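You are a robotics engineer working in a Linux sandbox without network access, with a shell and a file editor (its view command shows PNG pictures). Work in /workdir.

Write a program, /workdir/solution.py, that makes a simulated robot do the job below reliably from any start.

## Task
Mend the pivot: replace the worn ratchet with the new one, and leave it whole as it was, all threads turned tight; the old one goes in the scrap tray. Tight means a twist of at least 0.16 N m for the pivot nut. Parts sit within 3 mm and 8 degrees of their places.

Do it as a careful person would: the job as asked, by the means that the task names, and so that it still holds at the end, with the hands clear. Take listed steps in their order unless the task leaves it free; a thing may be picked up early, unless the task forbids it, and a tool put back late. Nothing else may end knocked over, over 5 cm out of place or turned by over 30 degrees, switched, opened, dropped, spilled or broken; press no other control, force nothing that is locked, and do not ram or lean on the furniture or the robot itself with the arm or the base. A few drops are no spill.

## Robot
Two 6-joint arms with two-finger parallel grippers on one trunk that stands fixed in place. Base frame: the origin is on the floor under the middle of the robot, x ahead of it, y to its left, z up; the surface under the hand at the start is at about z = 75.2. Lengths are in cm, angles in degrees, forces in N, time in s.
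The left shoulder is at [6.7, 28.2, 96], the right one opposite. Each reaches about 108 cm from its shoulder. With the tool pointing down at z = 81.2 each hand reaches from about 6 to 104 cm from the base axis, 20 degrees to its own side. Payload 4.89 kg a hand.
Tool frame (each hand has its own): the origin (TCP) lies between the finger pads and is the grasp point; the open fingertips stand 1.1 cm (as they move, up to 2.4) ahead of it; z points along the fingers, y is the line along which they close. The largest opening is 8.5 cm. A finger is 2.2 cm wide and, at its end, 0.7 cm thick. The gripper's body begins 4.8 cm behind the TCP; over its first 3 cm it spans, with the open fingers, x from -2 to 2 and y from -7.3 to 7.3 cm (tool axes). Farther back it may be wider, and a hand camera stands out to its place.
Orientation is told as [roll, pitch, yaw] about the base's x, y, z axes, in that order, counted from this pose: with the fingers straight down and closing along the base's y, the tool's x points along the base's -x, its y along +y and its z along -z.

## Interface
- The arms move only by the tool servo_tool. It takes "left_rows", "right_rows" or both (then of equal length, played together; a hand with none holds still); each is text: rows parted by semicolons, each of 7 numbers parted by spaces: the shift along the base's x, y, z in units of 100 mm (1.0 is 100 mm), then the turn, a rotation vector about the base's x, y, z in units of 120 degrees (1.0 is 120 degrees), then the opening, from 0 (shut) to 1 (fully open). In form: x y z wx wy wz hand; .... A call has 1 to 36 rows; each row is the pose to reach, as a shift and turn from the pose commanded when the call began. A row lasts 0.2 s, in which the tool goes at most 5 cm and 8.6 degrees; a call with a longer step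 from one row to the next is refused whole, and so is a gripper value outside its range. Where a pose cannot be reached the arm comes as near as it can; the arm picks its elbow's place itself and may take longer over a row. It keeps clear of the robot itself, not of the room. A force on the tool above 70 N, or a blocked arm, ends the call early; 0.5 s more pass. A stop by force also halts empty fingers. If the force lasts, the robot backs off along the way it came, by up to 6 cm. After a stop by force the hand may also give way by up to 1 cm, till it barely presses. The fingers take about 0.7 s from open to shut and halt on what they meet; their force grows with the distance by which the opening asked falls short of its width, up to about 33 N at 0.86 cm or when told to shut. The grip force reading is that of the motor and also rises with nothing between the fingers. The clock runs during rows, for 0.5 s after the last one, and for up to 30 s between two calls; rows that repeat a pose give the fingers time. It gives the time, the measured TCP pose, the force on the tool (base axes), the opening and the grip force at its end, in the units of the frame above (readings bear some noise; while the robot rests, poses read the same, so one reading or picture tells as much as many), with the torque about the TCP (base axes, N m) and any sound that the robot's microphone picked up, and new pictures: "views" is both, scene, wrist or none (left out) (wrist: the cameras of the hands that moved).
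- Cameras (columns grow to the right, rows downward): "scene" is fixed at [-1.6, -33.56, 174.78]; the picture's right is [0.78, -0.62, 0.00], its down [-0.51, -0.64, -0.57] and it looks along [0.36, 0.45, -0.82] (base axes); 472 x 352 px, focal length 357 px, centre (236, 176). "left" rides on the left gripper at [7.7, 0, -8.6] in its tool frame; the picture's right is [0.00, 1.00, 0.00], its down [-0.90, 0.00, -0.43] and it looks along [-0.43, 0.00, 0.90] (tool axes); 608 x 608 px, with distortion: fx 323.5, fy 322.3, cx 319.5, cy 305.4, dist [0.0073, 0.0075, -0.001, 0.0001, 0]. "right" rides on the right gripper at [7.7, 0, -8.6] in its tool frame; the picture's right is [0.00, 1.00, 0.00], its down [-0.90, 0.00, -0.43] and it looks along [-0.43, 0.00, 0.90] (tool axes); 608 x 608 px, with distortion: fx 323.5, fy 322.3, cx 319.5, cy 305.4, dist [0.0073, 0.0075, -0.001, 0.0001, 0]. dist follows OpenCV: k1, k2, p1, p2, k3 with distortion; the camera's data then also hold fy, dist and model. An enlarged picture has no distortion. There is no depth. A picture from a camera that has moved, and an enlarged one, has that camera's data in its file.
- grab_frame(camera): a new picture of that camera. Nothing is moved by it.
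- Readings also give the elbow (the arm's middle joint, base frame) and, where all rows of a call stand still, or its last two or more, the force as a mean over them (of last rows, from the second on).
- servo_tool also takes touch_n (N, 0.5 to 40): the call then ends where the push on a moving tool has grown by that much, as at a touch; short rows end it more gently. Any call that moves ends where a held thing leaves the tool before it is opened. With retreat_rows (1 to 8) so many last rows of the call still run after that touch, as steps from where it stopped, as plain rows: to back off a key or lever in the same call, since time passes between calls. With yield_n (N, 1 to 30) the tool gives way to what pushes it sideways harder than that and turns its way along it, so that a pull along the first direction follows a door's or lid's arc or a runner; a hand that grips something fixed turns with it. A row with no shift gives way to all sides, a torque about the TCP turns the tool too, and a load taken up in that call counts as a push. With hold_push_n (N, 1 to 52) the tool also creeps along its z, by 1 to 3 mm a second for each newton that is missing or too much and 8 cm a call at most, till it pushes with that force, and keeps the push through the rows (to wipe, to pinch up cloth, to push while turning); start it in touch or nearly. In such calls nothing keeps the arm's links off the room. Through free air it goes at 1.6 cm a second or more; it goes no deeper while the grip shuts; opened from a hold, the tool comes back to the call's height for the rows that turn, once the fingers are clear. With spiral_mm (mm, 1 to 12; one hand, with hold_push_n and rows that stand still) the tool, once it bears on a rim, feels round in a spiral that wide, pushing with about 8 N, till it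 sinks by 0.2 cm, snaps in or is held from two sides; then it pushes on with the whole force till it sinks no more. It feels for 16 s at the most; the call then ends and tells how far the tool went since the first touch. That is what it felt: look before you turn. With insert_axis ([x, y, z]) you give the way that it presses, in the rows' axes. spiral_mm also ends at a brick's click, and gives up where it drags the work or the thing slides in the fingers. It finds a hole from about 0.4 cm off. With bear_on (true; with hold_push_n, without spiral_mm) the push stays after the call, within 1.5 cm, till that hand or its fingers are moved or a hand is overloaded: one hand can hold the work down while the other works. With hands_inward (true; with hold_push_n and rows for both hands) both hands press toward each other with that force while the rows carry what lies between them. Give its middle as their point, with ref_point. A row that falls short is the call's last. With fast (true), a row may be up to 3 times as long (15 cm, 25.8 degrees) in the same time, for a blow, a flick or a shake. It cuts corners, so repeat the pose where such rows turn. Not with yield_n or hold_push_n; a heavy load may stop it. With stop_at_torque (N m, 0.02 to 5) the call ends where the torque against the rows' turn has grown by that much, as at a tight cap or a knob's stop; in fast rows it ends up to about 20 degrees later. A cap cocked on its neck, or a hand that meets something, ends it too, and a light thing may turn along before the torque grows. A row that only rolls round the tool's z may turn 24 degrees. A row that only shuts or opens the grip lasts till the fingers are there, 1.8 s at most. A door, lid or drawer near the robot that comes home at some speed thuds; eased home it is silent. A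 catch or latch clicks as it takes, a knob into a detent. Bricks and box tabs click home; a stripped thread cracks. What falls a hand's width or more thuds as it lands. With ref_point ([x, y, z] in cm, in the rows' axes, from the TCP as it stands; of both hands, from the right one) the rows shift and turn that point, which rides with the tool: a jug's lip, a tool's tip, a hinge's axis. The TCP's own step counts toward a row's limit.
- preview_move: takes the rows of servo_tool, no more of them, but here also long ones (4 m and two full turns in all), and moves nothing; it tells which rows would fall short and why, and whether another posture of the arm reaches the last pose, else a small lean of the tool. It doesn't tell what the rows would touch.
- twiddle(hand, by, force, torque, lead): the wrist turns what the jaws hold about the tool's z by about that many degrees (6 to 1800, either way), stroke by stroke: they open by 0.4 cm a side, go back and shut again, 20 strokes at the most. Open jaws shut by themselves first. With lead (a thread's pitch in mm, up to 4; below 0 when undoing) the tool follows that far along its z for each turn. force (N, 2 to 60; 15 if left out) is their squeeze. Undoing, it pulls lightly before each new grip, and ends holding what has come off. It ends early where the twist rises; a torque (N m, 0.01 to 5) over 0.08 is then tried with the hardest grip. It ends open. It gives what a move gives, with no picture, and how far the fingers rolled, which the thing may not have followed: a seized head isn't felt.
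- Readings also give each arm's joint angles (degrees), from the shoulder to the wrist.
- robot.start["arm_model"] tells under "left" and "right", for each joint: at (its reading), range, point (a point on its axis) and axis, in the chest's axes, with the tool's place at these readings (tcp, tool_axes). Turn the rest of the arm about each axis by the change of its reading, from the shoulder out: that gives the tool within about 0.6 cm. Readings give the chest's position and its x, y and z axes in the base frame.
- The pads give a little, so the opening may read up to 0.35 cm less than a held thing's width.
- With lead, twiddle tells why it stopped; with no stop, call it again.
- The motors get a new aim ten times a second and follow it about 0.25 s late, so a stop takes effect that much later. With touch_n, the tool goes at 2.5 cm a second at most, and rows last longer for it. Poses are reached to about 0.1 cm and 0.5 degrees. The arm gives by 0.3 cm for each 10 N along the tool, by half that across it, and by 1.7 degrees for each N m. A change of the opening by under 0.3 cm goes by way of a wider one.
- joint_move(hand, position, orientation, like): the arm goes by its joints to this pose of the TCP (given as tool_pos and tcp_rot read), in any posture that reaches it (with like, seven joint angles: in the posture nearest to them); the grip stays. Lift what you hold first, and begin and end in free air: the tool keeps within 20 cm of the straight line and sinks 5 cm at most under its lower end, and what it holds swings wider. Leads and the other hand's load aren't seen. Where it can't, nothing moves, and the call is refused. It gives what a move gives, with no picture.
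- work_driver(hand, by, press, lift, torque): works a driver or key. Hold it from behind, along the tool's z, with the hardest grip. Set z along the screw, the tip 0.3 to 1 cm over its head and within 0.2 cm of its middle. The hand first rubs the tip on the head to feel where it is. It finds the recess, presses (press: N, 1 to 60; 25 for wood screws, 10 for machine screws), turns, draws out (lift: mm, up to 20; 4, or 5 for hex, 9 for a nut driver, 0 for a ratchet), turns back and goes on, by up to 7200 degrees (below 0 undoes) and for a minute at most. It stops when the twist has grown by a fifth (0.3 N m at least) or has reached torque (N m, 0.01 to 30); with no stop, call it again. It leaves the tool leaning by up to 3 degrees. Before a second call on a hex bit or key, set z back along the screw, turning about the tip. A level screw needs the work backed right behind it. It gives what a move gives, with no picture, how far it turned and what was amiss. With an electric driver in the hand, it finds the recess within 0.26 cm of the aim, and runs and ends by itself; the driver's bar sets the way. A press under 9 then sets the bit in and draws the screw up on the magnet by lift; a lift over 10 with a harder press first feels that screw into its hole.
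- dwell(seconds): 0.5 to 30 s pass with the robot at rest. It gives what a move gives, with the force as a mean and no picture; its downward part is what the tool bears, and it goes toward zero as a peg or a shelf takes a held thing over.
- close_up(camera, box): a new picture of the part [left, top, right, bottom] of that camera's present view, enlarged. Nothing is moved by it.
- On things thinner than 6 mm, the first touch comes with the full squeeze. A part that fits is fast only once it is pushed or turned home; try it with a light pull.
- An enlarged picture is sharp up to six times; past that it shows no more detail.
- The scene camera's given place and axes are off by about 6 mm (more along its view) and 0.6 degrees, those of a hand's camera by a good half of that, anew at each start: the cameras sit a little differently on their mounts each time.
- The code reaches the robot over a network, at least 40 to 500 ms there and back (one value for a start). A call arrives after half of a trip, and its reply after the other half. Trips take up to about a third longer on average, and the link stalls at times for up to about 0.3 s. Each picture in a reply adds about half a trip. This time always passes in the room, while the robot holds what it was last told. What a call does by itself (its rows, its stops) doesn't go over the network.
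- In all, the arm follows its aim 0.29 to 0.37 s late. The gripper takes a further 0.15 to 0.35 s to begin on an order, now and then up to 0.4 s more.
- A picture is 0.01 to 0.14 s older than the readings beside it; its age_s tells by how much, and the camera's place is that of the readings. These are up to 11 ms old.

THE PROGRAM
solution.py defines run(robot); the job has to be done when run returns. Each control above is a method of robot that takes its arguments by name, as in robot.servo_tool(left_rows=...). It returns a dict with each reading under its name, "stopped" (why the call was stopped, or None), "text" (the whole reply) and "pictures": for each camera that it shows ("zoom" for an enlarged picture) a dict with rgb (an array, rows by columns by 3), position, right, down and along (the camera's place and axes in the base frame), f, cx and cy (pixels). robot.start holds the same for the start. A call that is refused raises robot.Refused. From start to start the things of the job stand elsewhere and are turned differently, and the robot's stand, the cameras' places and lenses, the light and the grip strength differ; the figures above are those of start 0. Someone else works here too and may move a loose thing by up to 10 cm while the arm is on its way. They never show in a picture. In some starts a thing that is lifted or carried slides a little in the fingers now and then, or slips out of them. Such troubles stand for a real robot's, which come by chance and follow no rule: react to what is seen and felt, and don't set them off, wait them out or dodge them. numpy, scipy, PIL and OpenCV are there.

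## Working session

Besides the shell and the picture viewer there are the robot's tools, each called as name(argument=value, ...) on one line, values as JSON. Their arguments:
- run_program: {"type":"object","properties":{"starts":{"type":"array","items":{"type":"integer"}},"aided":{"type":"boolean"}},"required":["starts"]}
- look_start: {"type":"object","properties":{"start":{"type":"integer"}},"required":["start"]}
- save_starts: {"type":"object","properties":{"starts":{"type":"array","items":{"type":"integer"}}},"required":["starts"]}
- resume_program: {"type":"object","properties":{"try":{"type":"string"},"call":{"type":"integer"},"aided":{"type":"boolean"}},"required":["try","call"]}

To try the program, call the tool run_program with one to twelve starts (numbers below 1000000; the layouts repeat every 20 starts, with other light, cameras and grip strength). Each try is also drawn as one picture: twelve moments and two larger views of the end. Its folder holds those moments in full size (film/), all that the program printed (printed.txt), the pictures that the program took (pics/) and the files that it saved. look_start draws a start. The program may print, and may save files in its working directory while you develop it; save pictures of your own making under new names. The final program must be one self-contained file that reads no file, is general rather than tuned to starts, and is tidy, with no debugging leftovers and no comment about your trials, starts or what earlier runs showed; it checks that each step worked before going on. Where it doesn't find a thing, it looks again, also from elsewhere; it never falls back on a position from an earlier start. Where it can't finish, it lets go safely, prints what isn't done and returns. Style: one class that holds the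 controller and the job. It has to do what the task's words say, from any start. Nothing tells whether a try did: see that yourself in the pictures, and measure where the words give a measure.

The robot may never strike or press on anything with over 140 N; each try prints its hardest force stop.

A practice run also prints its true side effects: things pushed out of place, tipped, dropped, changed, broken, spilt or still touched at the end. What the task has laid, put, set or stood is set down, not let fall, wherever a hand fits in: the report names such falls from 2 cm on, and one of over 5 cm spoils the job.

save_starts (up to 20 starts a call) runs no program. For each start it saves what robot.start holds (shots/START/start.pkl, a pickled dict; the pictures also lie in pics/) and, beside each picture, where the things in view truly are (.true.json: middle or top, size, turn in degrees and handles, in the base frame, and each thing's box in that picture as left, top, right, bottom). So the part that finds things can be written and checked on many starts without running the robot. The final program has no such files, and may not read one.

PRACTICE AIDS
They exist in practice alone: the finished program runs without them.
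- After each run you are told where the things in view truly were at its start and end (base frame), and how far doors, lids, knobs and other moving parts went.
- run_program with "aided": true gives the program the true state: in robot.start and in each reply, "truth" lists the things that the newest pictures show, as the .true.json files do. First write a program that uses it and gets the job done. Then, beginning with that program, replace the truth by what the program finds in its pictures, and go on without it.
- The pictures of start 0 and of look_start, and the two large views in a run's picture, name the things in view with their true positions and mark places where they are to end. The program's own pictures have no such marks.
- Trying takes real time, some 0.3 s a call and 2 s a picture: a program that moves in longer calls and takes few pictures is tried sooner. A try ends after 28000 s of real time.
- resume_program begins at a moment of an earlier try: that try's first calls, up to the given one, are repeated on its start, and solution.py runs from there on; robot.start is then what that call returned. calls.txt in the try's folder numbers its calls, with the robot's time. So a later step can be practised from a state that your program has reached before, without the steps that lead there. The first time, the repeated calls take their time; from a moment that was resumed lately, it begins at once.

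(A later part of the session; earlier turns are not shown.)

```bash
cd /workdir; cat dev/p5_job.py; cat dev/hooks.py dev/s2.py dev/lg.sh
```

```text
    # ------------------------------------------------------------------ taking and laying

    def over_stud(self, point, ahead):
        """The tool pose along the stud that has the point so far ahead of the TCP."""
        turn = self.frame(yaw=self.stud_yaw() - self.heading(self.pivot))[:3, :3]
        return self.frame(point, self.pivot[:3, :3] @ turn @ POINTING_DOWN) @ self.frame((0, 0, -ahead))

    def come_down(self, hand, name, tool):
        """Bring the open fingers down round a part. Returns whether nothing stopped them early."""
        self.opening[hand] = WIDTH[name] + 1.1
        self.move(hand, tool @ self.frame((0, 0, -1.6)), pace=0.8)
        self.move(hand, tool, pace=0.2, touch_n=4.0)
        return self.apply(np.linalg.inv(self.tool(hand)), tool[:3, 3])[2] < 0.25

    def draw_off(self, hand, length):
        """Draw the held part straight up, feeling for a snag."""
        name = self.held[hand]
        if self.slide(hand, -length * self.aim[hand][:3, 2], 0.3, touch_n=8.0):
            self.release(hand)
            raise RuntimeError(f"the {name} sticks")
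        if not self.holds(hand):
            raise RuntimeError(f"the {name} slipped from the fingers")

    def take_off(self, hand, name):
        """Lift the top part off the stud."""
        if name == NUT:
            self.unscrew(hand)
        else:
            pose = self.on_top(hand, name, SEAT[name])
            if pose is None:
                raise RuntimeError(f"the {name} does not show on the stud")
            pose[2, 3] += SEAT[name] - self.height_of(pose)
            self.centre_pivot(pose)
            if not self.come_down(hand, name, self.over_stud(pose[:3, 3], self.tip(WIDTH[name]) + TIP_CLEARANCE)):
                raise RuntimeError(f"a finger met something beside the {name}")
            self.grip(hand, name, pose)
        self.stack.remove(name)
        self.draw_off(hand, STUD_TOP + 1.0 - self.held_height(hand))

    def held_height(self, hand):
        return self.height_of(self.tool(hand) @ self.hold[hand])

    def pick_up(self, name):
        """Take a part from where it lies on the bench. Returns the hand that holds it."""
        plan = self.lying.pop(name)
        hand, pose, views = plan.hand, plan.pose, []
        self.opening[hand] = WIDTH[name] + 2.0
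        for height, reach in ((10.0, 2.0), (5.0, 0.8)):
            self.travel(hand, self.aimed(pose[:3, 3], (0, 0, height), plan.yaw))
            pose, view = self.sight(hand, name, pose, reach, 0.3, 2.0, earlier=views)
            if pose is None:
                raise RuntimeError(f"the {name} is not where it was")
            views.append(view)
        tool = self.aimed(pose[:3, 3], (0, 0, self.tip(WIDTH[name]) + TIP_CLEARANCE), plan.yaw)
        if not self.come_down(hand, name, tool):
            self.lying[name] = self.plan_grip(views[0], name, pose, (*plan.avoid, plan.yaw))
            raise RuntimeError(f"a finger met something beside the {name}")
        self.grip(hand, name, pose)
        self.draw_off(hand, 1.8)
        return hand

    def lay(self, hand, name, place, yaw):
        """Set the held part down at a place, by touch. Returns the pose in which it lies."""
        bottom = self.hold[hand][:3, 3]
        self.travel(hand, self.aimed(place + [0, 0, 4.0], bottom, yaw))
        if not (self.rise(hand, -2.8, pace=0.5, touch_n=4.0) or self.rise(hand, -2.6, pace=0.15, touch_n=3.0)):
            raise RuntimeError(f"nothing bears the {name}")
        pose = self.tool(hand) @ self.hold[hand]
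        if pose[2, 3] > place[2] + 0.7:
            raise RuntimeError(f"something lies where the {name} should go")
        self.release(hand)
        self.rise(hand, 4.0, pace=1.0)
        pose = self.sight(hand, name, self.frame((*pose[:2, 3], place[2]), yaw=self.heading(pose)), 1.5, 0.3, 3.0)[0]
        if pose is None:
            raise RuntimeError(f"the {name} does not lie where it was set down")
        return pose

    def get(self, name, hand):
        """Have the part in a hand, wherever it is. Returns that hand."""
        for side in SIDE:
            if self.held[side] == name:
                return side
        self.locate(name)
        if name not in self.stack:
            return self.pick_up(name)
        self.take_off(hand, name)
        return hand

    def locate(self, name):
        """Find a part whose place is not known: on the stud or on the bench."""
        if name in self.stack or name in self.lying or name in self.held.values():
            return
        if abs(sum(THICK[part] for part in self.stack) - SEAT[name]) < 0.1:
            pose = self.on_top(self.worker, name, STUD_SHOULDER if name == NUT else SEAT[name])
            if pose is not None:
                self.stack.append(name)
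                return
        self.search(name)

    def park(self, hand, name):
        place, yaw = self.plan_parking(hand, name)
        pose = self.lay(hand, name, place, yaw)
        self.lying[name] = SimpleNamespace(pose=pose, hand=hand, yaw=yaw, avoid=())

    # ------------------------------------------------------------------ the thread

    def roll(self, hand, degrees, pace=22.5):
        """Set the fingers, then turn about the stud."""
        count = int(np.ceil(max(abs(degrees) / pace, 1)))
        self.send(hand, np.linspace(np.zeros(6), np.append(np.zeros(3), self.pivot[:3, 2] * degrees), count + 1))

    def turn_nut(self, hand, degrees, press, limit, pace=22.5):
        """Turn the nut (above 0 undoes) and follow its thread, bearing on it with press newtons
        to steady the helmet. Returns whether a torque of limit ended the turn."""
        turns = np.linspace(0, degrees, int(np.ceil(abs(degrees) / pace)) + 1)
        turns = np.append(turns, degrees)
        lifts = turns / 360 * THREAD_PITCH
        lifts[:-1] -= press / ARM_STIFFNESS
        before, axis = self.wound(hand), self.pivot[:3, 2]
        stopped = self.send(hand, np.hstack([np.outer(lifts, axis), np.outer(turns, axis)]), stop_at_torque=limit)
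        self.nut_height = max(SEAT[NUT], self.nut_height + (self.wound(hand) - before) / 360 * THREAD_PITCH)
        return stopped

    def steadying(self, hand):
        """The press that the grip on the nut can pass on without sliding."""
        return min(12.0, 0.4 * self.reading[f"{hand}_grip_force"])

    def reach_nut(self, hand):
        """Bring the open fingers down round the nut on the stud."""
        pose = self.on_top(hand, NUT, self.nut_height)
        if pose is None:
            raise RuntimeError("the nut does not show on the stud")
        if abs(self.height_of(pose) - self.nut_height) > 0.25:
            self.nut_height = max(self.height_of(pose), SEAT[NUT])
        self.centre_pivot(pose)
        tool = self.over_stud(self.on_stud(self.nut_height)[:3, 3], self.tip(NUT_FLATS) + NUT_CLEARANCE)
        if not self.come_down(hand, NUT, tool):
            raise RuntimeError("a finger met something beside the nut")

    def take_flats(self, hand, way):
        """Wind the open fingers back for a stroke (way 1 undoes, -1 tightens) and shut them
        across two flats of the nut. Returns the turn that the wrist has room for."""
        turn = -way * NUT_FACE * np.floor((way * self.wound(hand) + WRIST_RANGE) / NUT_FACE)
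        goal = self.on_stud(self.nut_height + self.tip(NUT_FLATS) + NUT_CLEARANCE)[:3, 3]
        for _ in range(3):
            self.opening[hand] = WIDTH[NUT] + 1.0
            self.roll(hand, turn)
            if np.linalg.norm(goal - self.aim[hand][:3, 3]) > 0.06:
                self.slide(hand, goal - self.aim[hand][:3, 3], 0.3)
            self.set_fingers(hand, 0.0)
            if not self.spans(hand, NUT):
                raise RuntimeError("the fingers did not close on the nut")
            if self.reading[f"{hand}_opening"] < NUT_FLATS + 0.15:
                break
            turn = way * NUT_FACE / 2
        return way * WRIST_RANGE - self.wound(hand)

    def nut_is_loose(self, hand):
        """Pull lightly on the nut: one that is off its thread follows."""
        return not self.slide(hand, 0.5 * self.pivot[:3, 2], 0.07, touch_n=3.0)

    def unscrew(self, hand):
        self.reach_nut(hand)
        for _ in range(STROKES):
            turn = self.take_flats(hand, 1)
            last_turns = self.nut_height + turn / 360 * THREAD_PITCH > STUD_SHOULDER - 0.16
            press, limit = (3.0, 0.2) if last_turns else (self.steadying(hand), 0.4)
            if (self.turn_nut(hand, turn, press, limit) or last_turns) and self.nut_is_loose(hand):
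                ahead = self.tip(NUT_FLATS) + NUT_CLEARANCE
                self.grip(hand, NUT, self.tool(hand) @ self.frame((0, 0, ahead), POINTING_DOWN))
                return
        raise RuntimeError("the nut does not come off")

    def start_thread(self, hand):
        """Turn the held nut on the tip of the stud, and check that the thread holds it."""
        self.nut_height = self.held_height(hand)
        before = self.wound(hand)
        if self.turn_nut(hand, -WRIST_RANGE - before, 5.0, 0.2, pace=12.0):
            self.turn_nut(hand, before - self.wound(hand), 0.0, 0.3, pace=12.0)
        if self.nut_is_loose(hand):
            self.rise(hand, 1.0)
            raise RuntimeError("the nut does not take the thread")

    def twist(self, hand):
        """The mean tightening torque that the hand keeps on the nut."""
        torques = [self.reading[f"{hand}_wrist_torque"]]
        torques += [self.call("dwell", seconds=0.5)[f"{hand}_wrist_torque"] for _ in range(2)]
        return float(np.mean(torques, axis=0) @ self.pivot[:3, 2])

    def tighten(self, hand):
        """Run the nut down, then turn it on in small steps until it is tight."""
        self.reach_nut(hand)
        for _ in range(STROKES):
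            turn = self.take_flats(hand, -1)
            if self.turn_nut(hand, turn, self.steadying(hand), 0.14):
                break
        for _ in range(4):
            turn = self.take_flats(hand, -1)
            depth = self.steadying(hand) / ARM_STIFFNESS
            self.slide(hand, -depth * self.pivot[:3, 2], 0.2)
            for _ in range(min(int(-turn / 15), 6)):
                self.roll(hand, -15.0, pace=4.0)
                twist = self.twist(hand)
                print("   twist", round(twist, 3), "height", round(self.nut_height, 3))
                if twist > NUT_TORQUE:
                    break
            self.slide(hand, depth * self.pivot[:3, 2], 0.2)
            self.set_fingers(hand, WIDTH[NUT] + 1.0)
            if twist > NUT_TORQUE:
                self.rise(hand, 3.0)
                return
        raise RuntimeError("the nut does not come tight")

    # ------------------------------------------------------------------ fitting

    def fit(self, hand, name):
        """Thread the held part on the stud and lower it until it bears."""
        seat = STUD_SHOULDER - 0.2 if name == NUT else SEAT[name]
        for _ in range(4):
            self.sight_posts(hand)
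            hold = self.in_hand(hand, name)
            axis = self.pivot[:3, 2]
            tool = self.over_stud(self.pivot[:3, 3], 0.0)
            if name == CARRIER:
                tool = self.stepped(tool, np.append(
                    np.zeros(3), axis * self.wrap(self.heading(self.pivot) - self.heading(tool @ hold))))
            tool[:3, 3] += self.on_stud(STUD_TOP + 0.5)[:3, 3] - (tool @ hold)[:3, 3]
            self.move(hand, self.frame(0.8 * axis) @ tool, pace=1.0)
            self.move(hand, tool, pace=0.5)
            for turn, touch in ((0, 3.0), (0, 5.0), (2.5, 4.0), (-5, 4.0), (7.5, 4.0), (-10, 4.0)):
                if turn:
                    self.slide(hand, 0.2 * axis, 0.2)
                    self.roll(hand, turn)
                self.slide(hand, (seat - 0.4 - self.held_height(hand)) * axis, 0.12, touch_n=touch)
                height = self.held_height(hand)
                print("   height", round(height, 2), "seat", seat, "lateral", self.apply(np.linalg.inv(self.pivot), (self.tool(hand) @ hold)[:3, 3]))
                if height < seat + 0.25:
                    return
                if height > STUD_SHOULDER:
                    break
            self.draw_off(hand, STUD_TOP + 1.2 - height)
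        raise RuntimeError(f"the {name} does not go on the stud")

    # ------------------------------------------------------------------ the job

    def set_aside(self, name):
        self.locate(name)
        if name not in self.lying:
            self.park(self.get(name, self.worker), name)

    def scrap(self, name):
        hand = self.get(name, self.scrapper)
        tray = self.find_tray(hand)
        pose = self.lay(hand, name, tray[:3, 3], self.wrap(self.heading(tray) + 90.0, 180.0))
        self.lying[name] = SimpleNamespace(pose=pose)

    def put_on(self, name):
        self.locate(name)
        if name not in self.stack:
            hand = self.get(name, self.worker)
            self.fit(hand, name)
            if name == NUT:
                self.start_thread(hand)
            self.release(hand)
            height = self.nut_height if name == NUT else SEAT[name]
            self.slide(hand, (STUD_TOP + 1.0 - height) * self.pivot[:3, 2], 1.0)
            if name != NUT and self.on_top(hand, name, height) is None:
                raise RuntimeError(f"the {name} does not show on the stud")
            self.stack.append(name)

    def secure(self):
        """Put the nut on and turn it tight; then feel whether the stack is as low as it was."""
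        self.put_on(NUT)
        self.tighten(self.worker)
        top = self.on_stud(SEAT[NUT] + THICK[NUT])[:3, 3]
        excess = self.feel(self.worker, top, self.stud_yaw(), 1.2) - top[2]
        print("   excess", excess)
        if excess > 0.25:
            self.nut_height = SEAT[NUT] + excess
            self.take_off(self.worker, NUT)
            raise RuntimeError("the nut binds above its seat")

    def back_off(self):
        """After a mishap: note what has left the fingers, and lift the hands clear."""
        for hand in SIDE:
            if not self.holds(hand):
                self.held[hand] = None
                if self.opening[hand] == 0.0:
                    self.set_fingers(hand, self.reading[f"{hand}_opening"] + 1.0)
            short = self.travel_z() - self.tool(hand)[2, 3]
            if short > 0.5:
                self.rise(hand, short, pace=1.5)

    def persist(self, step, *arguments):
        """Do a step, starting it afresh after each mishap."""
        for _ in range(TRIES - 1):
            try:
                return step(*arguments)
            except RuntimeError as mishap:
                print(f"Trying again: {mishap}.")
                self.back_off()
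        return step(*arguments)

    def prepare(self):
        self.find_pivot("right")
        for hand in ("left", "right"):
            self.calibrate(hand)

    def steps(self):
        return ([("find the pivot", self.prepare), ("find the new ratchet", self.locate, NEW)]
                + [(f"take off the {name}", self.set_aside, name) for name in (NUT, COVER, CARRIER, RING)]
                + [("put the worn ratchet in the scrap tray", self.scrap, WORN)]
                + [(f"put on the {name}", self.put_on, name) for name in (NEW, RING, CARRIER, COVER)]
                + [("put on the nut and turn it tight", self.secure)])


# ======================= development hooks (not part of the final program) =======================
import pickle, time, traceback
np.set_printoptions(precision=3, suppress=True, linewidth=200)
WATCH = False
class Budget(BaseException): pass
say = print
LOG = open('log.txt', 'w', buffering=1)
def print(*a, **k):
    say(*a, file=LOG)
    if a and isinstance(a[0], str) and a[0].startswith(('Trying again', 'Not done', 'Done')): say(*[str(x)[:110] for x in a])
class Spy:
    def __init__(s, robot, budget):
        s.r = robot; s.start = dict(robot.start); s.Refused = robot.Refused; s.n = 0; s.budget = budget; s.truth = {}; s.clock = 0; s.m = None; s.t0 = time.time()
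        if 'left' not in s.start.get('pictures', {}) or 'scene' not in s.start['pictures']:
            s0 = pickle.load(open('/workdir/shots/0/start.pkl', 'rb')); s.start['pictures'] = s0['pictures']; s.start.setdefault('arm_model', s0['arm_model'])
            if 'left_tool_pos' not in s.start: s.start.update({k: v for k, v in robot.dwell(seconds=0.5).items() if k != 'pictures'})
    def __getattr__(s, name):
        def f(**k):
            s.n += 1
            if s.n > s.budget: raise Budget()
            o = getattr(s.r, name)(**k)
            s.clock = o.get('clock', s.clock)
            t = o.get('truth')
            if t:
                if isinstance(t, dict): t = t.get('things', t)
                s.truth = {x['name']: x for x in t}
            if name not in ('grab_frame', 'close_up'):
                h = k.get('hand') or ('left' if 'left_rows' in k else 'right')
                extra = {a: b for a, b in k.items() if not a.endswith('_rows') and a != 'hand'}
                print(f"#{s.n} t={s.clock:.0f} {name[:5]} {h[0]}", o[h+'_tool_pos'], o[h+'_tcp_rot'], 'F', o[h+'_ft_force'], 'T', o[h+'_wrist_torque'], 'o', o[h+'_opening'], 'g', o[h+'_grip_force'], extra or '', ('STOP ' + (o['stopped'][:30] + ' touch' if ASKED_STOPS[0] in o['stopped'] else o['stopped'])) if o['stopped'] else '',
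                      {a: b for a, b in o.items() if not a.startswith(('left', 'right', 'chest', 'stopped')) and a not in ('clock', 'text', 'pictures', 'truth')} or '')
            else: s.last_picture = list(o['pictures'].values())[0]
            return o
        return f
def fmt(p): return f"{p[:3,3]} hd {PivotMender.heading(p):.1f} tilt {np.degrees(p[:2,2]).round(1)}"
class Dev(PivotMender):
    def look(s, hand, point=None, span=None):
        v = super().look(hand, point, span); v.n = s.robot.n
        pic = dict(s.robot.last_picture); ok, jpg = cv2.imencode('.png', pic.pop('rgb'))
        pickle.dump(dict(pic=pic, png=jpg, hand=hand, mount=s.mount[hand], pivot=s.pivot, stack=list(s.stack), white=s.white[hand], truth=s.robot.truth), open(f'v{v.n:03d}.pkl', 'wb'))
        return v
    def match(s, view, name, pose, reach, spins=(0.0,), cell=0.04):
        r = super().match(view, name, pose, reach, spins, cell); s.last_match = r[0]
        return r
    def refine(s, views, name, pose, spread, reach=0.12):
        r = super().refine(views, name, pose, spread, reach); v = views[-1]
        t = s.robot.truth.get(name)
        inhand = s.held[v.hand] == name
        print(f"   see v{[w.n for w in views]} {name}: match {getattr(s,'last_match',0):.2f} support {r[0]:.2f}", fmt(r[1]), ('in tool ' + fmt(np.linalg.inv(v.tool @ s.frame((0,0,0), POINTING_DOWN)) @ r[1])) if inhand else '', ('truth', t['centre'], t['yaw'], t['tilt']) if t else '')
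        im = np.clip(v.image[..., ::-1], 0, 255).astype(np.uint8).copy()
        p = s.edges(name, s.apply(np.linalg.inv(r[1]), v.camera[:3, 3]))[0]
        for u in s.project(v, s.apply(r[1], p)): cv2.circle(im, (int(u[0]*8), int(u[1]*8)), 8, (255, 0, 255), -1, cv2.LINE_AA, 3)
        cv2.putText(im, f"{name} {r[0]:.2f}", (5, 55), 0, .8, (0, 255, 255), 2)
        cv2.imwrite(f"o{v.n:03d}.jpg", im)
        return r
    def save(s):
        pickle.dump({k: v for k, v in vars(s).items() if k not in ('robot', 'reading')}, open(f'state{s.robot.n:03d}.pkl', 'wb'))
        print(f'== state{s.robot.n:03d} real {time.time()-s.robot.t0:.0f}s stack', s.stack, 'held', s.held, 'pivot', fmt(s.pivot) if s.pivot is not None else None)
    def calibrate(s, hand):
        super().calibrate(hand)
        d = np.linalg.inv(s.frame(CAMERA_PLACE, CAMERA_AXES)) @ s.mount[hand]
        print('mount', hand, d[:3, 3], Rotation.from_matrix(d[:3, :3]).as_rotvec(degrees=True), 'offset', s.offset[hand], 'top', s.apply(s.pivot, (0, 0, 3.8))); s.save()
    def turn_nut(s, *a, **k):
        r = super().turn_nut(*a, **k)
        if WATCH: tell(s)
        return r
    def restore(s, f):
        d = pickle.load(open('/workdir/runs/' + f, 'rb')); d.pop('last_match', None); d.pop('near_stud', None); d.pop('aim', None); vars(s).update(d); s.aim = {h: s.tool(h) for h in SIDE}
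def tell(m, hand='right', names=('green helmet', 'pivot nut')):
    m.robot.grab_frame(camera='scene')
    print('   TRUTH', [(n, m.robot.truth[n]['centre'], m.robot.truth[n]['yaw'], m.robot.truth[n]['tilt']) for n in names if n in m.robot.truth])
def whole(m, first=0, last=99):
    for i, (text, step, *args) in enumerate(m.steps()):
        if first <= i <= last:
            print(f'===== step {i}: {text}')
            m.persist(step, *args); m.save()
    for h in SIDE: m.rest(h)
def run(robot):
    spy = Spy(robot, BUDGET); m = Dev(spy)
    try: script(m)
    except Budget: say('BUDGET EXHAUSTED')
    except Exception as e: traceback.print_exc(file=LOG); say('EXC', repr(e))
    say('real', time.time() - spy.t0, 'clock', spy.clock, 'calls', spy.n)
BUDGET = 620
TRIES = 4
WATCH = True
def script(m): whole(m)
#!/bin/bash
# lg.sh RUN  -> compact log
sed -E -e "s/T \[[^,]*, [^,]*, ([^]]*)\]/Tz \1/" -e "s/servo //" -e "s/stopped in row ([0-9]+) \((right|left) hand\):? ?/r\1 /" -e "s/; the commanded pose is now the measured one//" -e "s/[{}',]//g" -e "s/ +/ /g" /workdir/runs/$1/log.txt | cut -c1-${2:-190}
```

```bash
cd /workdir; dev/lg.sh 016_start1 200 | sed -n '/step 11/,$p' | head -80
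```

```text
===== step 11: put on the nut and turn it tight
#246 t=527 r [37.01 -20.92 111.91] [-0.2 0.1 90.1] F [0.2 -0.3 0.5] Tz 0.0 o 4.56 g 0.2 stops so far: 3 the hardest at 70 N
#247 t=530 r [36.99 -20.81 85.89] [-0.1 0.0 89.9] F [0.2 0.7 0.7] Tz -0.02 o 4.56 g 0.0 stops so far: 3 the hardest at 70 N
 see v[248] pivot nut: match 0.87 support 0.78 [ 37.06 -20.894 75.648] hd 90.0 tilt [-0.9 2.7] (truth [36.9 -20.9 76.3] 112.0 0)
#249 t=531 r [36.76 -20.9 80.8] [-0.2 0.0 89.8] F [0.8 0.1 0.2] Tz -0.01 o 4.56 g 0.0 stops so far: 3 the hardest at 70 N
 see v[248 250] pivot nut: match 0.73 support 0.74 [ 37.052 -20.935 75.743] hd 90.0 tilt [-0.8 3. ] (truth [36.9 -20.9 76.3] 112.0 0)
#251 t=534 r [36.93 -21.06 79.8] [-0.2 0.0 89.8] F [-0.7 0.2 0.0] Tz 0.01 o 3.67 g 0.0 stops so far: 3 the hardest at 70 N
#252 t=537 r [36.98 -20.94 78.11] [-0.2 0.0 89.9] F [0.6 -1.2 0.0] Tz -0.01 o 3.67 g 0.1 touch_n: 4.0 stops so far: 3 the hardest at 70 N
#253 t=538 r [36.96 -20.91 78.18] [-0.1 0.0 89.9] F [0.0 -0.5 2.9] Tz 0.05 o 2.42 g 38.6 stops so far: 3 the hardest at 70 N
#254 t=541 r [36.98 -20.85 79.92] [-0.2 0.0 89.9] F [-0.5 -0.1 -0.5] Tz 0.0 o 2.42 g 38.7 touch_n: 8.0 stops so far: 3 the hardest at 70 N
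#255 t=544 r [36.96 -20.9 111.91] [-0.1 0.1 89.8] F [-0.2 0.5 0.3] Tz 0.01 o 2.42 g 38.3 stops so far: 3 the hardest at 70 N
#256 t=547 r [47.99 3.86 112.28] [0.2 0.1 90.7] F [-0.1 0.1 -0.3] Tz 0.0 o 2.42 g 38.1 stops so far: 3 the hardest at 70 N
 see v[257] stud and guide pin: match 0.67 support 0.92 [ 48.074 -0.674 103.075] hd 90.7 tilt [1.2 1. ] 
 see v[258] pivot nut: match 0.78 support 0.67 [ 48.053 3.901 109.911] hd 90.8 tilt [-0.7 2.9] in tool [ 0.029 -0.009 -2.344] hd 0.1 tilt [2.8 0.8] (truth [48.0 3.9 110.6] 113.0 0)
#259 t=550 r [48.08 -0.48 110.18] [1.0 1.2 90.8] F [0.4 -0.4 -0.3] Tz -0.01 o 2.42 g 38.7 stops so far: 3 the hardest at 70 N
#260 t=551 r [48.07 -0.58 109.52] [1.0 1.2 90.8] F [-0.7 0.2 0.3] Tz 0.0 o 2.42 g 39.1 stops so far: 3 the hardest at 70 N
#261 t=554 r [48.04 -0.63 108.55] [1.1 1.2 90.8] F [0.3 1.6 0.6] Tz 0.02 o 2.42 g 39.0 touch_n: 3.0 STOP r10 touch stops so far: 3 the hardest at 70 N
 height 3.12 seat 3.1799999999999997 lateral [-0.026 0.041 3.118]
#262 t=559 r [48.07 -0.6 108.49] [-0.6 -1.5 -128.3] F [0.0 -0.8 0.4] Tz -0.04 o 2.42 g 38.9 stop_at_torque: 0.2 stops so far: 3 the hardest at 70 N
 TRUTH [(green helmet [48.2 -0.8 91.9] -90.0 1) (pivot nut [48.0 -0.6 106.8] -106.0 1)]
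#264 t=561 r [48.08 -0.58 108.49] [-0.6 -1.4 -128.2] F [-0.3 -0.6 -1.2] Tz 0.01 o 2.42 g 39.1 touch_n: 3.0 STOP r5 touch stops so far: 3 the hardest at 70 N
#265 t=562 r [48.19 -0.64 108.49] [-0.2 -1.6 -128.2] F [0.0 -1.0 0.6] Tz 0.02 o 3.53 g 0.0 stops so far: 3 the hardest at 70 N
#266 t=564 r [48.18 -0.64 110.01] [-0.2 -1.6 -128.2] F [0.2 0.7 0.7] Tz -0.01 o 3.53 g 0.0 stops so far: 3 the hardest at 70 N
#267 t=566 r [48.19 -0.65 111.91] [-0.2 -1.7 -128.2] F [0.0 0.1 0.1] Tz -0.01 o 5.64 g 0.1 stops so far: 3 the hardest at 70 N
#268 t=571 r [48.01 0.53 112.07] [0.1 -0.5 35.8] F [0.9 -0.6 -0.4] Tz -0.02 o 5.64 g 0.1 stops so far: 3 the hardest at 70 N
#269 t=574 r [48.06 0.87 112.09] [0.2 0.3 90.4] F [-0.1 0.6 0.2] Tz -0.01 o 5.64 g 0.0 stops so far: 3 the hardest at 70 N
 see v[270] pivot nut: match 0.92 support 0.72 [ 48.131 -0.704 106.341] hd 90.7 tilt [1.1 1.2] (truth [48.0 -0.6 106.8] -106.0 2)
#271 t=576 r [48.07 -0.62 110.43] [1.1 1.1 90.5] F [0.6 -0.9 0.4] Tz 0.01 o 3.71 g 0.0 stops so far: 3 the hardest at 70 N
#272 t=579 r [48.1 -0.72 108.82] [1.1 1.1 90.5] F [-1.0 0.0 0.3] Tz -0.05 o 3.71 g 0.0 touch_n: 4.0 stops so far: 3 the hardest at 70 N
#273 t=581 r [48.11 -0.72 108.82] [1.0 -1.1 -179.4] F [-0.1 0.0 0.6] Tz -0.01 o 3.58 g 0.2 stops so far: 3 the hardest at 70 N
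#274 t=582 r [48.08 -0.66 108.86] [0.9 -1.1 -179.4] F [-0.8 2.9 1.1] Tz 0.0 o 2.47 g 38.8 stops so far: 3 the hardest at 70 N
#275 t=587 r [48.13 -0.61 108.71] [-0.5 -1.5 -128.3] F [-1.7 2.7 0.2] Tz 0.03 o 2.39 g 38.9 stop_at_torque: 0.14 stops so far: 3 the hardest at 70 N
 TRUTH [(green helmet [48.2 -0.8 91.9] -90.0 1) (pivot nut [48.0 -0.7 106.8] -60.0 1)]
#277 t=591 r [48.08 -0.74 108.71] [1.3 -1.2 -173.3] F [0.3 -0.5 0.4] Tz -0.05 o 3.59 g 0.1 stops so far: 3 the hardest at 70 N
#278 t=593 r [48.07 -0.68 108.72] [1.2 -1.2 -173.5] F [-0.7 1.8 -0.5] Tz 0.03 o 2.41 g 38.3 stops so far: 3 the hardest at 70 N
#279 t=597 r [48.07 -0.61 108.58] [-0.5 -1.4 -128.1] F [-0.8 2.0 0.7] Tz 0.0 o 2.41 g 38.6 stop_at_torque: 0.14 stops so far: 3 the hardest at 70 N
 TRUTH [(green helmet [48.2 -0.8 91.9] -90.0 1) (pivot nut [48.0 -0.7 106.7] -15.0 1)]
#281 t=602 r [48.12 -0.71 108.59] [1.0 -1.3 -173.2] F [0.9 0.1 -0.4] Tz -0.02 o 3.61 g 0.0 stops so far: 3 the hardest at 70 N
#282 t=604 r [48.09 -0.66 108.6] [0.9 -1.3 -173.4] F [-0.7 2.8 0.1] Tz -0.01 o 2.38 g 38.2 stops so far: 3 the hardest at 70 N
#283 t=608 r [48.04 -0.65 108.49] [-0.6 -1.4 -128.6] F [0.4 3.0 -0.1] Tz 0.01 o 2.38 g 38.5 stop_at_torque: 0.14 stops so far: 3 the hardest at 70 N
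 TRUTH [(green helmet [48.2 -0.9 91.9] -90.0 1) (pivot nut [47.9 -0.7 106.6] 29.0 1)]
#285 t=612 r [48.14 -0.71 108.53] [0.9 -1.3 -173.5] F [0.0 -0.4 -0.1] Tz -0.02 o 3.59 g 0.1 stops so far: 3 the hardest at 70 N
#286 t=614 r [48.12 -0.66 108.52] [1.1 -1.2 -173.6] F [-0.1 2.8 -0.5] Tz 0.02 o 2.42 g 38.8 stops so far: 3 the hardest at 70 N
#287 t=618 r [48.04 -0.67 108.42] [-0.6 -1.4 -128.1] F [-0.6 2.0 0.6] Tz 0.01 o 2.42 g 38.4 stop_at_torque: 0.14 stops so far: 3 the hardest at 70 N
 TRUTH [(green helmet [48.2 -0.9 91.9] -90.0 1) (pivot nut [47.9 -0.8 106.5] 75.0 1)]
#289 t=623 r [48.14 -0.71 108.44] [1.0 -1.3 -173.2] F [0.0 0.0 0.2] Tz 0.01 o 3.6 g 0.1 stops so far: 3 the hardest at 70 N
#290 t=625 r [48.12 -0.66 108.45] [0.9 -1.3 -173.5] F [-0.7 2.5 0.5] Tz -0.01 o 2.4 g 39.0 stops so far: 3 the hardest at 70 N
#291 t=629 r [48.05 -0.68 108.34] [-0.6 -1.4 -128.4] F [-0.2 2.3 0.6] Tz 0.02 o 2.4 g 38.6 stop_at_torque: 0.14 stops so far: 3 the hardest at 70 N
 TRUTH [(green helmet [48.2 -0.8 91.9] -90.0 1) (pivot nut [48.0 -0.7 106.4] 119.0 1)]
#293 t=634 r [48.08 -0.73 108.38] [1.2 -1.5 -173.3] F [-0.2 -0.4 0.3] Tz -0.01 o 3.58 g 0.1 stops so far: 3 the hardest at 70 N
#294 t=635 r [48.04 -0.65 108.37] [1.2 -1.5 -173.6] F [-0.1 0.4 0.0] Tz -0.01 o 3.58 g 0.1 stops so far: 3 the hardest at 70 N
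#295 t=636 r [48.05 -0.69 108.38] [1.2 -1.5 -173.6] F [0.2 -2.1 -0.2] Tz -0.01 o 2.39 g 38.1 stops so far: 3 the hardest at 70 N
#296 t=640 r [48.04 -0.66 108.25] [-0.4 -1.6 -128.3] F [0.5 -1.5 -0.6] Tz 0.02 o 2.39 g 38.7 stop_at_torque: 0.14 stops so far: 3 the hardest at 70 N
 TRUTH [(green helmet [48.2 -0.8 91.9] -90.0 1) (pivot nut [48.0 -0.7 106.3] 165.0 1)]
#298 t=645 r [48.05 -0.69 108.31] [1.0 -1.3 -173.3] F [-0.2 0.0 0.9] Tz 0.01 o 3.59 g 0.0 stops so far: 3 the hardest at 70 N
#299 t=646 r [48.06 -0.69 108.42] [1.0 -1.2 -173.3] F [-0.6 -0.2 0.5] Tz 0.0 o 3.59 g 0.1 stops so far: 3 the hardest at 70 N
#300 t=648 r [48.06 -0.67 108.42] [1.0 -1.2 -173.3] F [-0.4 1.2 0.2] Tz 0.01 o 2.39 g 38.8 stops so far: 3 the hardest at 70 N
#301 t=650 r [48.07 -0.69 108.34] [1.7 0.0 141.8] F [1.0 0.5 0.1] Tz -0.17 o 2.39 g 38.6 stop_at_torque: 0.14 STOP r5 the torque grew by the amount asked stops so far: 3 the hardest at 70 N
 TRUTH [(green helmet [48.2 -0.8 91.9] -90.0 1) (pivot nut [48.0 -0.7 106.3] 119.0 1)]
#303 t=652 r [48.08 -0.69 108.37] [1.2 -1.1 -173.1] F [1.2 0.2 0.1] Tz 0.01 o 3.59 g 0.1 stops so far: 3 the hardest at 70 N
#304 t=653 r [48.03 -0.6 108.47] [1.2 -1.1 -173.3] F [-0.7 -0.1 0.8] Tz 0.0 o 3.59 g 0.0 stops so far: 3 the hardest at 70 N
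#305 t=654 r [48.05 -0.66 108.46] [1.2 -1.1 -173.3] F [-0.1 -0.8 0.7] Tz -0.01 o 2.38 g 38.4 stops so far: 3 the hardest at 70 N
#306 t=656 r [48.05 -0.66 108.46] [1.2 -1.1 -173.3] F [-0.1 -0.6 8.7] Tz 0.0 o 2.38 g 38.7 stops so far: 3 the hardest at 70 N
#307 t=658 r [48.07 -0.67 108.42] [1.2 -0.9 172.9] F [0.4 -2.1 8.1] Tz 0.54 o 2.48 g 38.7 stops so far: 3 the hardest at 70 N
#308 t=659 dwell r [48.07 -0.67 108.42] [1.3 -0.9 172.7] F [-0.4 -1.4 6.6] Tz 0.51 o 2.48 g 38.8 seconds: 0.5 stops so far: 3 the hardest at 70 N
#309 t=660 dwell r [48.07 -0.67 108.42] [1.3 -0.9 172.7] F [-0.1 -2.0 6.7] Tz 0.5 o 2.48 g 38.1 seconds: 0.5 stops so far: 3 the hardest at 70 N
 twist 0.517 height 2.7
#310 t=662 r [48.07 -0.67 108.42] [1.4 -1.0 172.6] F [0.2 0.6 0.6] Tz 0.42 o 2.48 g 38.7 stops so far: 3 the hardest at 70 N
#311 t=664 r [48.07 -0.67 108.42] [1.5 -1.0 171.6] F [0.6 -0.5 0.2] Tz 0.0 o 3.64 g 0.1 stops so far: 3 the hardest at 70 N
#312 t=665 r [48.11 -0.7 111.5] [1.4 -1.0 171.6] F [1.0 -0.4 -0.2] Tz 0.02 o 3.64 g 0.0 stops so far: 3 the hardest at 70 N
#313 t=668 r [48.13 -0.76 110.52] [0.1 -0.2 90.6] F [0.5 -0.5 0.4] Tz -0.02 o 0.0 g 30.8 stops so far: 3 the hardest at 70 N
#314 t=671 r [48.06 -0.76 109.25] [0.1 -0.2 90.8] F [0.6 -1.0 0.8] Tz -0.02 o 0.0 g 31.7 touch_n: 2.0 STOP r13 touch stops so far: 3 the hardest at 70 N
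#315 t=672 r [48.07 -0.78 112.16] [0.1 -0.2 90.7] F [0.8 0.4 -0.8] Tz 0.01 o 0.0 g 31.7 stops so far: 3 the hardest at 70 N
 excess -0.037025314928371245
== state315 real 1603s stack [new ratchet damper ring visor carrier pivot cover pivot nut] held right: None left: None pivot [ 48.065 -0.762 103.077] hd 90.7 tilt [1.2 1. ]
#316 t=676 r [35.65 -31.94 119.93] [0.0 0.0 -0.1] F [0.0 0.0 0.0] Tz 0.04 o 8.53 g 0.1 stops so far: 3 the hardest at 70 N
```

```bash
cd /workdir; dev/lg.sh 016_start5 220 | grep -n -B8 -A22 "left the tool" | head -70; for i in 0 1 2 3 4 5; do echo "--- $i"; grep -E "^(Trying|=====)" runs/016_start$i/log.txt | cut -c1-150 | tr '\n' '|' | sed 's/===== //g' | cut -c1-1500; echo; done
```

```text
106- TRUTH [(green helmet [48.2 -0.8 91.9] -90.0 1) (pivot nut [47.9 -0.6 107.0] -145.0 1)]
107-#85 t=166 r [47.91 -0.43 109.58] [0.9 -1.6 -168.1] F [0.2 -0.2 -0.2] Tz 0.01 o 2.38 g 41.9 touch_n: 3.0 
108-#86 t=167 r [47.91 -0.43 109.58] [0.9 -1.6 -168.1] F [-0.4 -0.4 -0.7] Tz -0.01 o 2.38 g 42.4 
109-#87 t=169 r [47.91 -0.46 110.32] [0.9 -1.6 -168.1] F [-0.4 -0.5 0.5] Tz -0.01 o 2.38 g 41.8 touch_n: 8.0 
110-#88 t=170 r [47.85 -0.39 111.74] [0.9 -1.6 -168.1] F [0.1 -0.3 -0.6] Tz 0.02 o 2.38 g 42.0 
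111-#89 t=175 r [39.37 -10.97 111.82] [0.2 -0.2 27.6] F [0.5 0.2 0.0] Tz -0.02 o 2.38 g 41.4 
112-#90 t=176 r [37.74 -12.64 111.84] [0.0 0.1 0.0] F [-0.2 -0.1 -0.3] Tz 0.03 o 2.38 g 41.7 
113-#92 t=180 r [36.79 -20.61 111.8] [-0.1 0.1 89.9] F [0.2 1.1 -0.3] Tz 0.0 o 1.25 g 1.6 heard: thud
114:#93 t=181 r [36.82 -20.66 109.86] [-0.3 0.1 89.8] F [-0.5 -0.4 0.1] Tz -0.02 o 0.02 g 32.2 STOP r3 the held thing left the tool 
115:Trying again: r3 the held thing left the tool.
116-#94 t=183 r [36.96 -20.7 109.82] [-0.2 0.1 89.8] F [1.0 -0.7 -0.3] Tz 0.0 o 1.0 g 0.1 
117-#95 t=184 r [36.87 -20.81 111.8] [-0.2 0.1 89.8] F [0.3 1.0 0.1] Tz 0.03 o 1.0 g 0.0 
118-#96 t=186 r [48.01 0.97 112.27] [0.0 0.2 90.7] F [-0.4 0.3 -0.2] Tz 0.01 o 5.6 g 0.1 
119- see v[97] pivot nut: match 0.35 support 0.28 [ 47.893 -1.026 106.284] hd 90.7 tilt [1.2 1. ] (truth [36.8 -21.0 76.3] 116.0 0)
120-#98 t=189 r [32.78 -19.62 111.83] [0.1 -0.3 90.2] F [0.4 -0.7 0.5] Tz -0.01 o 5.6 g 0.1 
121- see v[100] pivot nut: match 0.97 support 0.76 [ 36.807 -20.814 75.223] hd 0.0 tilt [-0.6 1.1] (truth [36.8 -21.0 76.3] 116.0 0)
122-== state100 real 541s stack [worn ratchet damper ring visor carrier pivot cover] held right: None left: None pivot [ 47.795 -0.472 103.056] hd 90.7 tilt [1.2 1.1]
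123-===== step 3: take off the pivot cover
124-#101 t=193 r [47.92 0.79 111.72] [0.3 0.3 90.7] F [1.1 0.0 -0.5] Tz 0.0 o 8.18 g 0.1 
125- see v[102] pivot cover: match 0.77 support 0.86 [ 47.958 -0.499 105.034] hd 90.7 tilt [1.1 0.6] (truth [48.0 -0.6 105.4] -90.0 1)
126-#103 t=195 r [48.1 -0.63 108.86] [1.3 1.1 90.7] F [0.8 -0.1 0.1] Tz -0.01 o 6.27 g 0.1 
127-#104 t=198 r [48.06 -0.52 107.14] [1.4 1.1 90.7] F [0.8 0.3 -0.6] Tz 0.01 o 6.27 g 0.0 touch_n: 4.0 
128-#105 t=200 r [48.06 -0.52 107.19] [1.4 1.1 90.7] F [0.0 0.6 0.3] Tz -0.02 o 5.19 g 41.0 
129-#106 t=202 r [48.13 -0.52 109.67] [1.4 1.1 90.7] F [-0.7 -0.3 0.2] Tz 0.01 o 5.19 g 41.9 touch_n: 8.0 
130-#107 t=203 r [48.15 -0.52 111.88] [1.4 1.1 90.7] F [-0.4 0.1 0.0] Tz 0.01 o 5.19 g 41.9 
131-#108 t=206 r [38.0 -12.66 111.74] [-0.3 0.1 -0.1] F [0.4 -0.1 -1.1] Tz -0.01 o 5.19 g 41.5 
132-#110 t=208 r [30.63 -6.07 111.66] [0.1 -0.2 -0.1] F [-1.4 0.2 0.0] Tz -0.01 o 5.19 g 41.5 
133-#111 t=211 r [31.21 -5.89 89.69] [5.7 -8.5 -1.7] F [1.1 0.4 -1.0] Tz -0.02 o 5.19 g 42.0 STOP r10 the force on the tool passed its limit at 84 N (the readings are from after the stop) stops so far: 1 the hardest at 84 N
134-Trying again: r10 the force on the tool passed its limit at 84 N (the readings are from after the stop).
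135-#112 t=214 r [31.0 -5.95 111.93] [5.6 -8.5 -1.7] F [-0.4 0.5 -0.5] Tz 0.02 o 5.14 g 39.6 stops so far: 1 the hardest at 84 N
136-#113 t=216 r [37.87 -12.77 112.06] [-0.1 -0.1 -0.1] F [0.4 -0.2 0.4] Tz 0.02 o 5.14 g 39.5 stops so far: 1 the hardest at 84 N
137-#115 t=218 r [30.63 -6.3 111.91] [-0.1 -0.2 -0.1] F [-0.3 -0.4 -0.9] Tz -0.01 o 5.14 g 39.2 stops so far: 1 the hardest at 84 N
--- 0
step 0: find the pivot|step 1: find the new ratchet|step 2: take off the pivot nut|step 3: take off the pivot cover|Trying again: stopped in row 11 (right hand): the force on the tool passed its limit at 87 N (the readings are from after the stop); the commanded pos|step 4: take off the visor carrier|step 5: take off the damper ring|step 6: put the worn ratchet in the scrap tray|step 7: put on the new ratchet|step 8: put on the damper ring|step 9: put on the visor carrier|step 10: put on the pivot cover|Trying again: stopped in row 9 (right hand): the force on the tool passed its limit at 70 N (the readings are from after the stop); the commanded pose|step 11: put on the nut and turn it tight|Trying again: the pivot nut is not where it was.|Trying again: the fingers did not close on the nut.|Trying again: the fingers did not close on the nut.|

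--- 1
step 0: find the pivot|step 1: find the new ratchet|step 2: take off the pivot nut|step 3: take off the pivot cover|Trying again: stopped in row 9 (right hand): the force on the tool passed its limit at 70 N (the readings are from after the stop); the commanded pose|Trying again: stopped in row 9 (right hand): the force on the tool passed its limit at 70 N (the readings are from after the stop); the commanded pose|step 4: take off the visor carrier|step 5: take off the damper ring|step 6: put the worn ratchet in the scrap tray|step 7: put on the new ratchet|step 8: put on the damper ring|step 9: put on the visor carrier|step 10: put on the pivot cover|Trying again: stopped in row 9 (right hand): the force on the tool passed its limit at 70 N (the readings are from after the stop); the commanded pose|step 11: put on the nut and turn it tight|

--- 2
step 0: find the pivot|step 1: find the new ratchet|step 2: take off the pivot nut|step 3: take off the pivot cover|Trying again: stopped in row 9 (right hand): the force on the tool passed its limit at 70 N (the readings are from after the stop); the commanded pose|Trying again: stopped in row 9 (right hand): the force on the tool passed its limit at 70 N (the readings are from after the stop); the commanded pose|Trying again: stopped in row 9 (right hand): the force on the tool passed its limit at 70 N (the readings are from after the stop); the commanded pose|

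--- 3
step 0: find the pivot|step 1: find the new ratchet|step 2: take off the pivot nut|step 3: take off the pivot cover|Trying again: stopped in row 10 (right hand): the force on the tool passed its limit at 70 N (the readings are from after the stop); the commanded pos|Trying again: stopped in row 9 (right hand): the force on the tool passed its limit at 70 N (the readings are from after the stop); the commanded pose|Trying again: stopped in row 9 (right hand): the force on the tool passed its limit at 70 N (the readings are from after the stop); the commanded pose|

--- 4
step 0: find the pivot|step 1: find the new ratchet|step 2: take off the pivot nut|step 3: take off the pivot cover|Trying again: stopped in row 9 (right hand): the force on the tool passed its limit at 70 N (the readings are from after the stop); the commanded pose|Trying again: stopped in row 9 (right hand): the force on the tool passed its limit at 70 N (the readings are from after the stop); the commanded pose|Trying again: stopped in row 9 (right hand): the force on the tool passed its limit at 70 N (the readings are from after the stop); the commanded pose|

--- 5
step 0: find the pivot|step 1: find the new ratchet|step 2: take off the pivot nut|Trying again: stopped in row 3 (right hand): the held thing left the tool; the commanded pose is now the measured one.|step 3: take off the pivot cover|Trying again: stopped in row 10 (right hand): the force on the tool passed its limit at 84 N (the readings are from after the stop); the commanded pos|Trying again: stopped in row 9 (right hand): the force on the tool passed its limit at 70 N (the readings are from after the stop); the commanded pose|Trying again: stopped in row 9 (right hand): the force on the tool passed its limit at 70 N (the readings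 are from after the stop); the commanded pose|
```

View /workdir/start0/pics/000_scene.png

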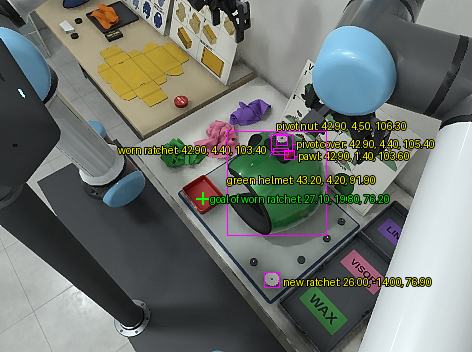

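```bash
cd /workdir; cat dev/off.py; ls runs/016_start0 | head -100 | tr '\n' ' '; dev/lg.sh 016_start0 200 | sed -n '/step 11/,$p' | head -24
```

```text
import sys, pickle, time, glob, os
exec(open('/workdir/dev/all.py').read())
np.set_printoptions(precision=3,suppress=True,linewidth=170)
def mender(start=0):
    return PivotMender(SimpleNamespace(start=pickle.load(open(f'/workdir/shots/{start%20}/start.pkl','rb'))))
def load(m,f):
    d=pickle.load(open(f,'rb')); pic=dict(d['pic']); pic['rgb']=cv2.imdecode(d['png'],1); h=d['hand']
    m.mount[h]=d['mount']; m.white[h]=d['white']; m.pivot=d['pivot']; m.stack=d['stack']
    if m.pivot is not None: m.board_z=m.pivot[2,3]-PLATE_ABOVE_BOARD
    v=m.view_of(h,pic); v.truth=d['truth']; return v
def u8(im): return np.clip(im[...,::-1],0,255).astype(np.uint8).copy()
def grid(ims,cols,size=None):
    if size: ims=[cv2.resize(i,(size,size),interpolation=cv2.INTER_AREA) for i in ims]
    ims=ims+[np.zeros_like(ims[0])]*(-len(ims)%cols)
    cv2.imwrite('/workdir/v/a.png',np.vstack([np.hstack(ims[r:r+cols]) for r in range(0,len(ims),cols)]))
def fmt(p): return f"{p[:3,3]} hd {PivotMender.heading(p):.1f} tilt {np.degrees(p[:2,2]).round(1)}"
calls.txt film film.png log.txt o006.jpg o008.jpg o010.jpg o012.jpg o014.jpg o016.jpg o018.jpg o024.jpg o026.jpg o028.jpg o030.jpg o032.jpg o034.jpg o036.jpg o042.jpg o044.jpg o096.jpg o099.jpg o119.jpg o122.jpg o136.jpg o139.jpg o153.jpg o157.jpg o171.jpg o176.jpg o178.jpg o185.jpg o186.jpg o193.jpg o196.jpg o198.jpg o205.jpg o206.jpg o214.jpg o217.jpg o219.jpg o226.jpg o227.jpg o234.jpg o239.jpg o242.jpg o244.jpg o247.jpg o249.jpg o257.jpg o265.jpg pics printed.txt solution.py state021.pkl state039.pkl state042.pkl state096.pkl state119.pkl state136.pkl state153.pkl state171.pkl state193.pkl state214.pkl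 state234.pkl state239.pkl v002.pkl v003.pkl v006.pkl v008.pkl v010.pkl v012.pkl v014.pkl v016.pkl v018.pkl v024.pkl v026.pkl v028.pkl v030.pkl v032.pkl v034.pkl v036.pkl v041.pkl v042.pkl v044.pkl v089.pkl v096.pkl v099.pkl v106.pkl v112.pkl v119.pkl v122.pkl v129.pkl v136.pkl v139.pkl v146.pkl v153.pkl v157.pkl v164.pkl v171.pkl ===== step 11: put on the nut and turn it tight
#240 t=469 r [31.99 -15.78 111.99] [0.0 0.1 90.1] F [0.0 0.1 1.5] Tz 0.02 o 4.61 g 0.1 stops so far: 2 the hardest at 87 N
#241 t=471 r [31.92 -15.73 85.73] [0.1 0.3 90.1] F [1.0 0.6 0.1] Tz 0.01 o 4.61 g 0.0 stops so far: 2 the hardest at 87 N
 see v[242] pivot nut: match 0.86 support 0.79 [ 31.797 -15.79 75.607] hd 90.1 tilt [-1.4 1. ] (truth [31.8 -15.8 76.3] 112.0 0)
#243 t=473 r [31.77 -15.81 80.51] [0.1 0.3 90.1] F [-0.2 -0.3 0.3] Tz 0.01 o 4.61 g 0.0 stops so far: 2 the hardest at 87 N
 see v[242 244] pivot nut: match 0.19 support 0.31 [ 32.41 -15.843 75.849] hd 90.1 tilt [-0.6 2.3] (truth [34.4 -11.7 76.4] 106.0 0)
Trying again: the pivot nut is not where it was.
#245 t=478 r [31.88 -15.76 111.8] [0.0 0.3 90.1] F [-0.6 -0.1 -0.1] Tz -0.01 o 4.61 g 0.1 stops so far: 2 the hardest at 87 N
#246 t=480 r [43.11 6.48 112.39] [0.1 0.3 88.1] F [0.6 0.2 0.1] Tz -0.02 o 5.59 g 0.0 stops so far: 2 the hardest at 87 N
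 see v[247] pivot nut: match 0.42 support 0.48 [ 43.031 3.522 106.638] hd 88.3 tilt [1.2 0.8] (truth [36.9 -7.8 76.3] 109.0 0)
#248 t=482 r [43.2 6.4 112.41] [0.0 0.2 88.1] F [0.2 -0.1 -0.2] Tz -0.02 o 5.59 g 0.0 stops so far: 2 the hardest at 87 N
 see v[249] pivot nut: match 0.42 support 0.49 [ 43.019 3.456 106.767] hd 88.3 tilt [1.1 0.8] (truth [36.9 -7.8 76.3] 109.0 0)
#250 t=483 r [43.04 3.61 110.98] [1.1 0.8 88.1] F [0.2 0.9 0.9] Tz 0.0 o 3.66 g 0.0 stops so far: 2 the hardest at 87 N
#251 t=486 r [43.11 3.54 109.35] [1.1 0.8 88.1] F [-0.2 -0.1 -0.3] Tz 0.01 o 3.66 g 0.1 touch_n: 4.0 stops so far: 2 the hardest at 87 N
#252 t=488 r [43.09 3.54 109.37] [1.0 -1.3 178.4] F [0.2 0.0 -0.1] Tz 0.02 o 3.66 g 0.0 stops so far: 2 the hardest at 87 N
#253 t=489 r [43.09 3.54 109.37] [1.0 -1.3 178.4] F [0.2 0.1 0.4] Tz -0.02 o 0.01 g 27.0 stops so far: 2 the hardest at 87 N
Trying again: the fingers did not close on the nut.
#254 t=491 r [43.09 3.54 109.37] [1.0 -1.3 178.4] F [0.0 -0.7 0.4] Tz -0.02 o 1.03 g 0.1 stops so far: 2 the hardest at 87 N
#255 t=492 r [43.16 3.47 111.79] [1.0 -1.3 178.4] F [0.8 0.8 0.3] Tz 0.0 o 1.03 g 0.0 stops so far: 2 the hardest at 87 N
#256 t=495 r [43.13 5.01 112.62] [0.1 0.2 88.3] F [-0.9 0.1 0.4] Tz -0.04 o 5.65 g 0.0 stops so far: 2 the hardest at 87 N
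 see v[257] pivot nut: match 0.43 support 0.62 [ 42.927 3.011 107.341] hd 88.3 tilt [1.2 1.2] (truth [36.9 -7.8 76.3] 109.0 0)
#258 t=497 r [43.14 3.09 111.46] [1.2 0.9 88.4] F [0.2 1.1 -0.4] Tz -0.03 o 3.7 g 0.1 stops so far: 2 the hardest at 87 N
#259 t=499 r [43.07 3.1 109.9] [1.2 1.0 88.4] F [-0.1 0.4 -0.7] Tz 0.0 o 3.7 g 0.0 touch_n: 4.0 stops so far: 2 the hardest at 87 N
#260 t=502 r [43.07 3.09 109.9] [1.0 -1.1 178.3] F [0.3 0.0 0.6] Tz 0.0 o 3.65 g 0.1 stops so far: 2 the hardest at 87 N
```

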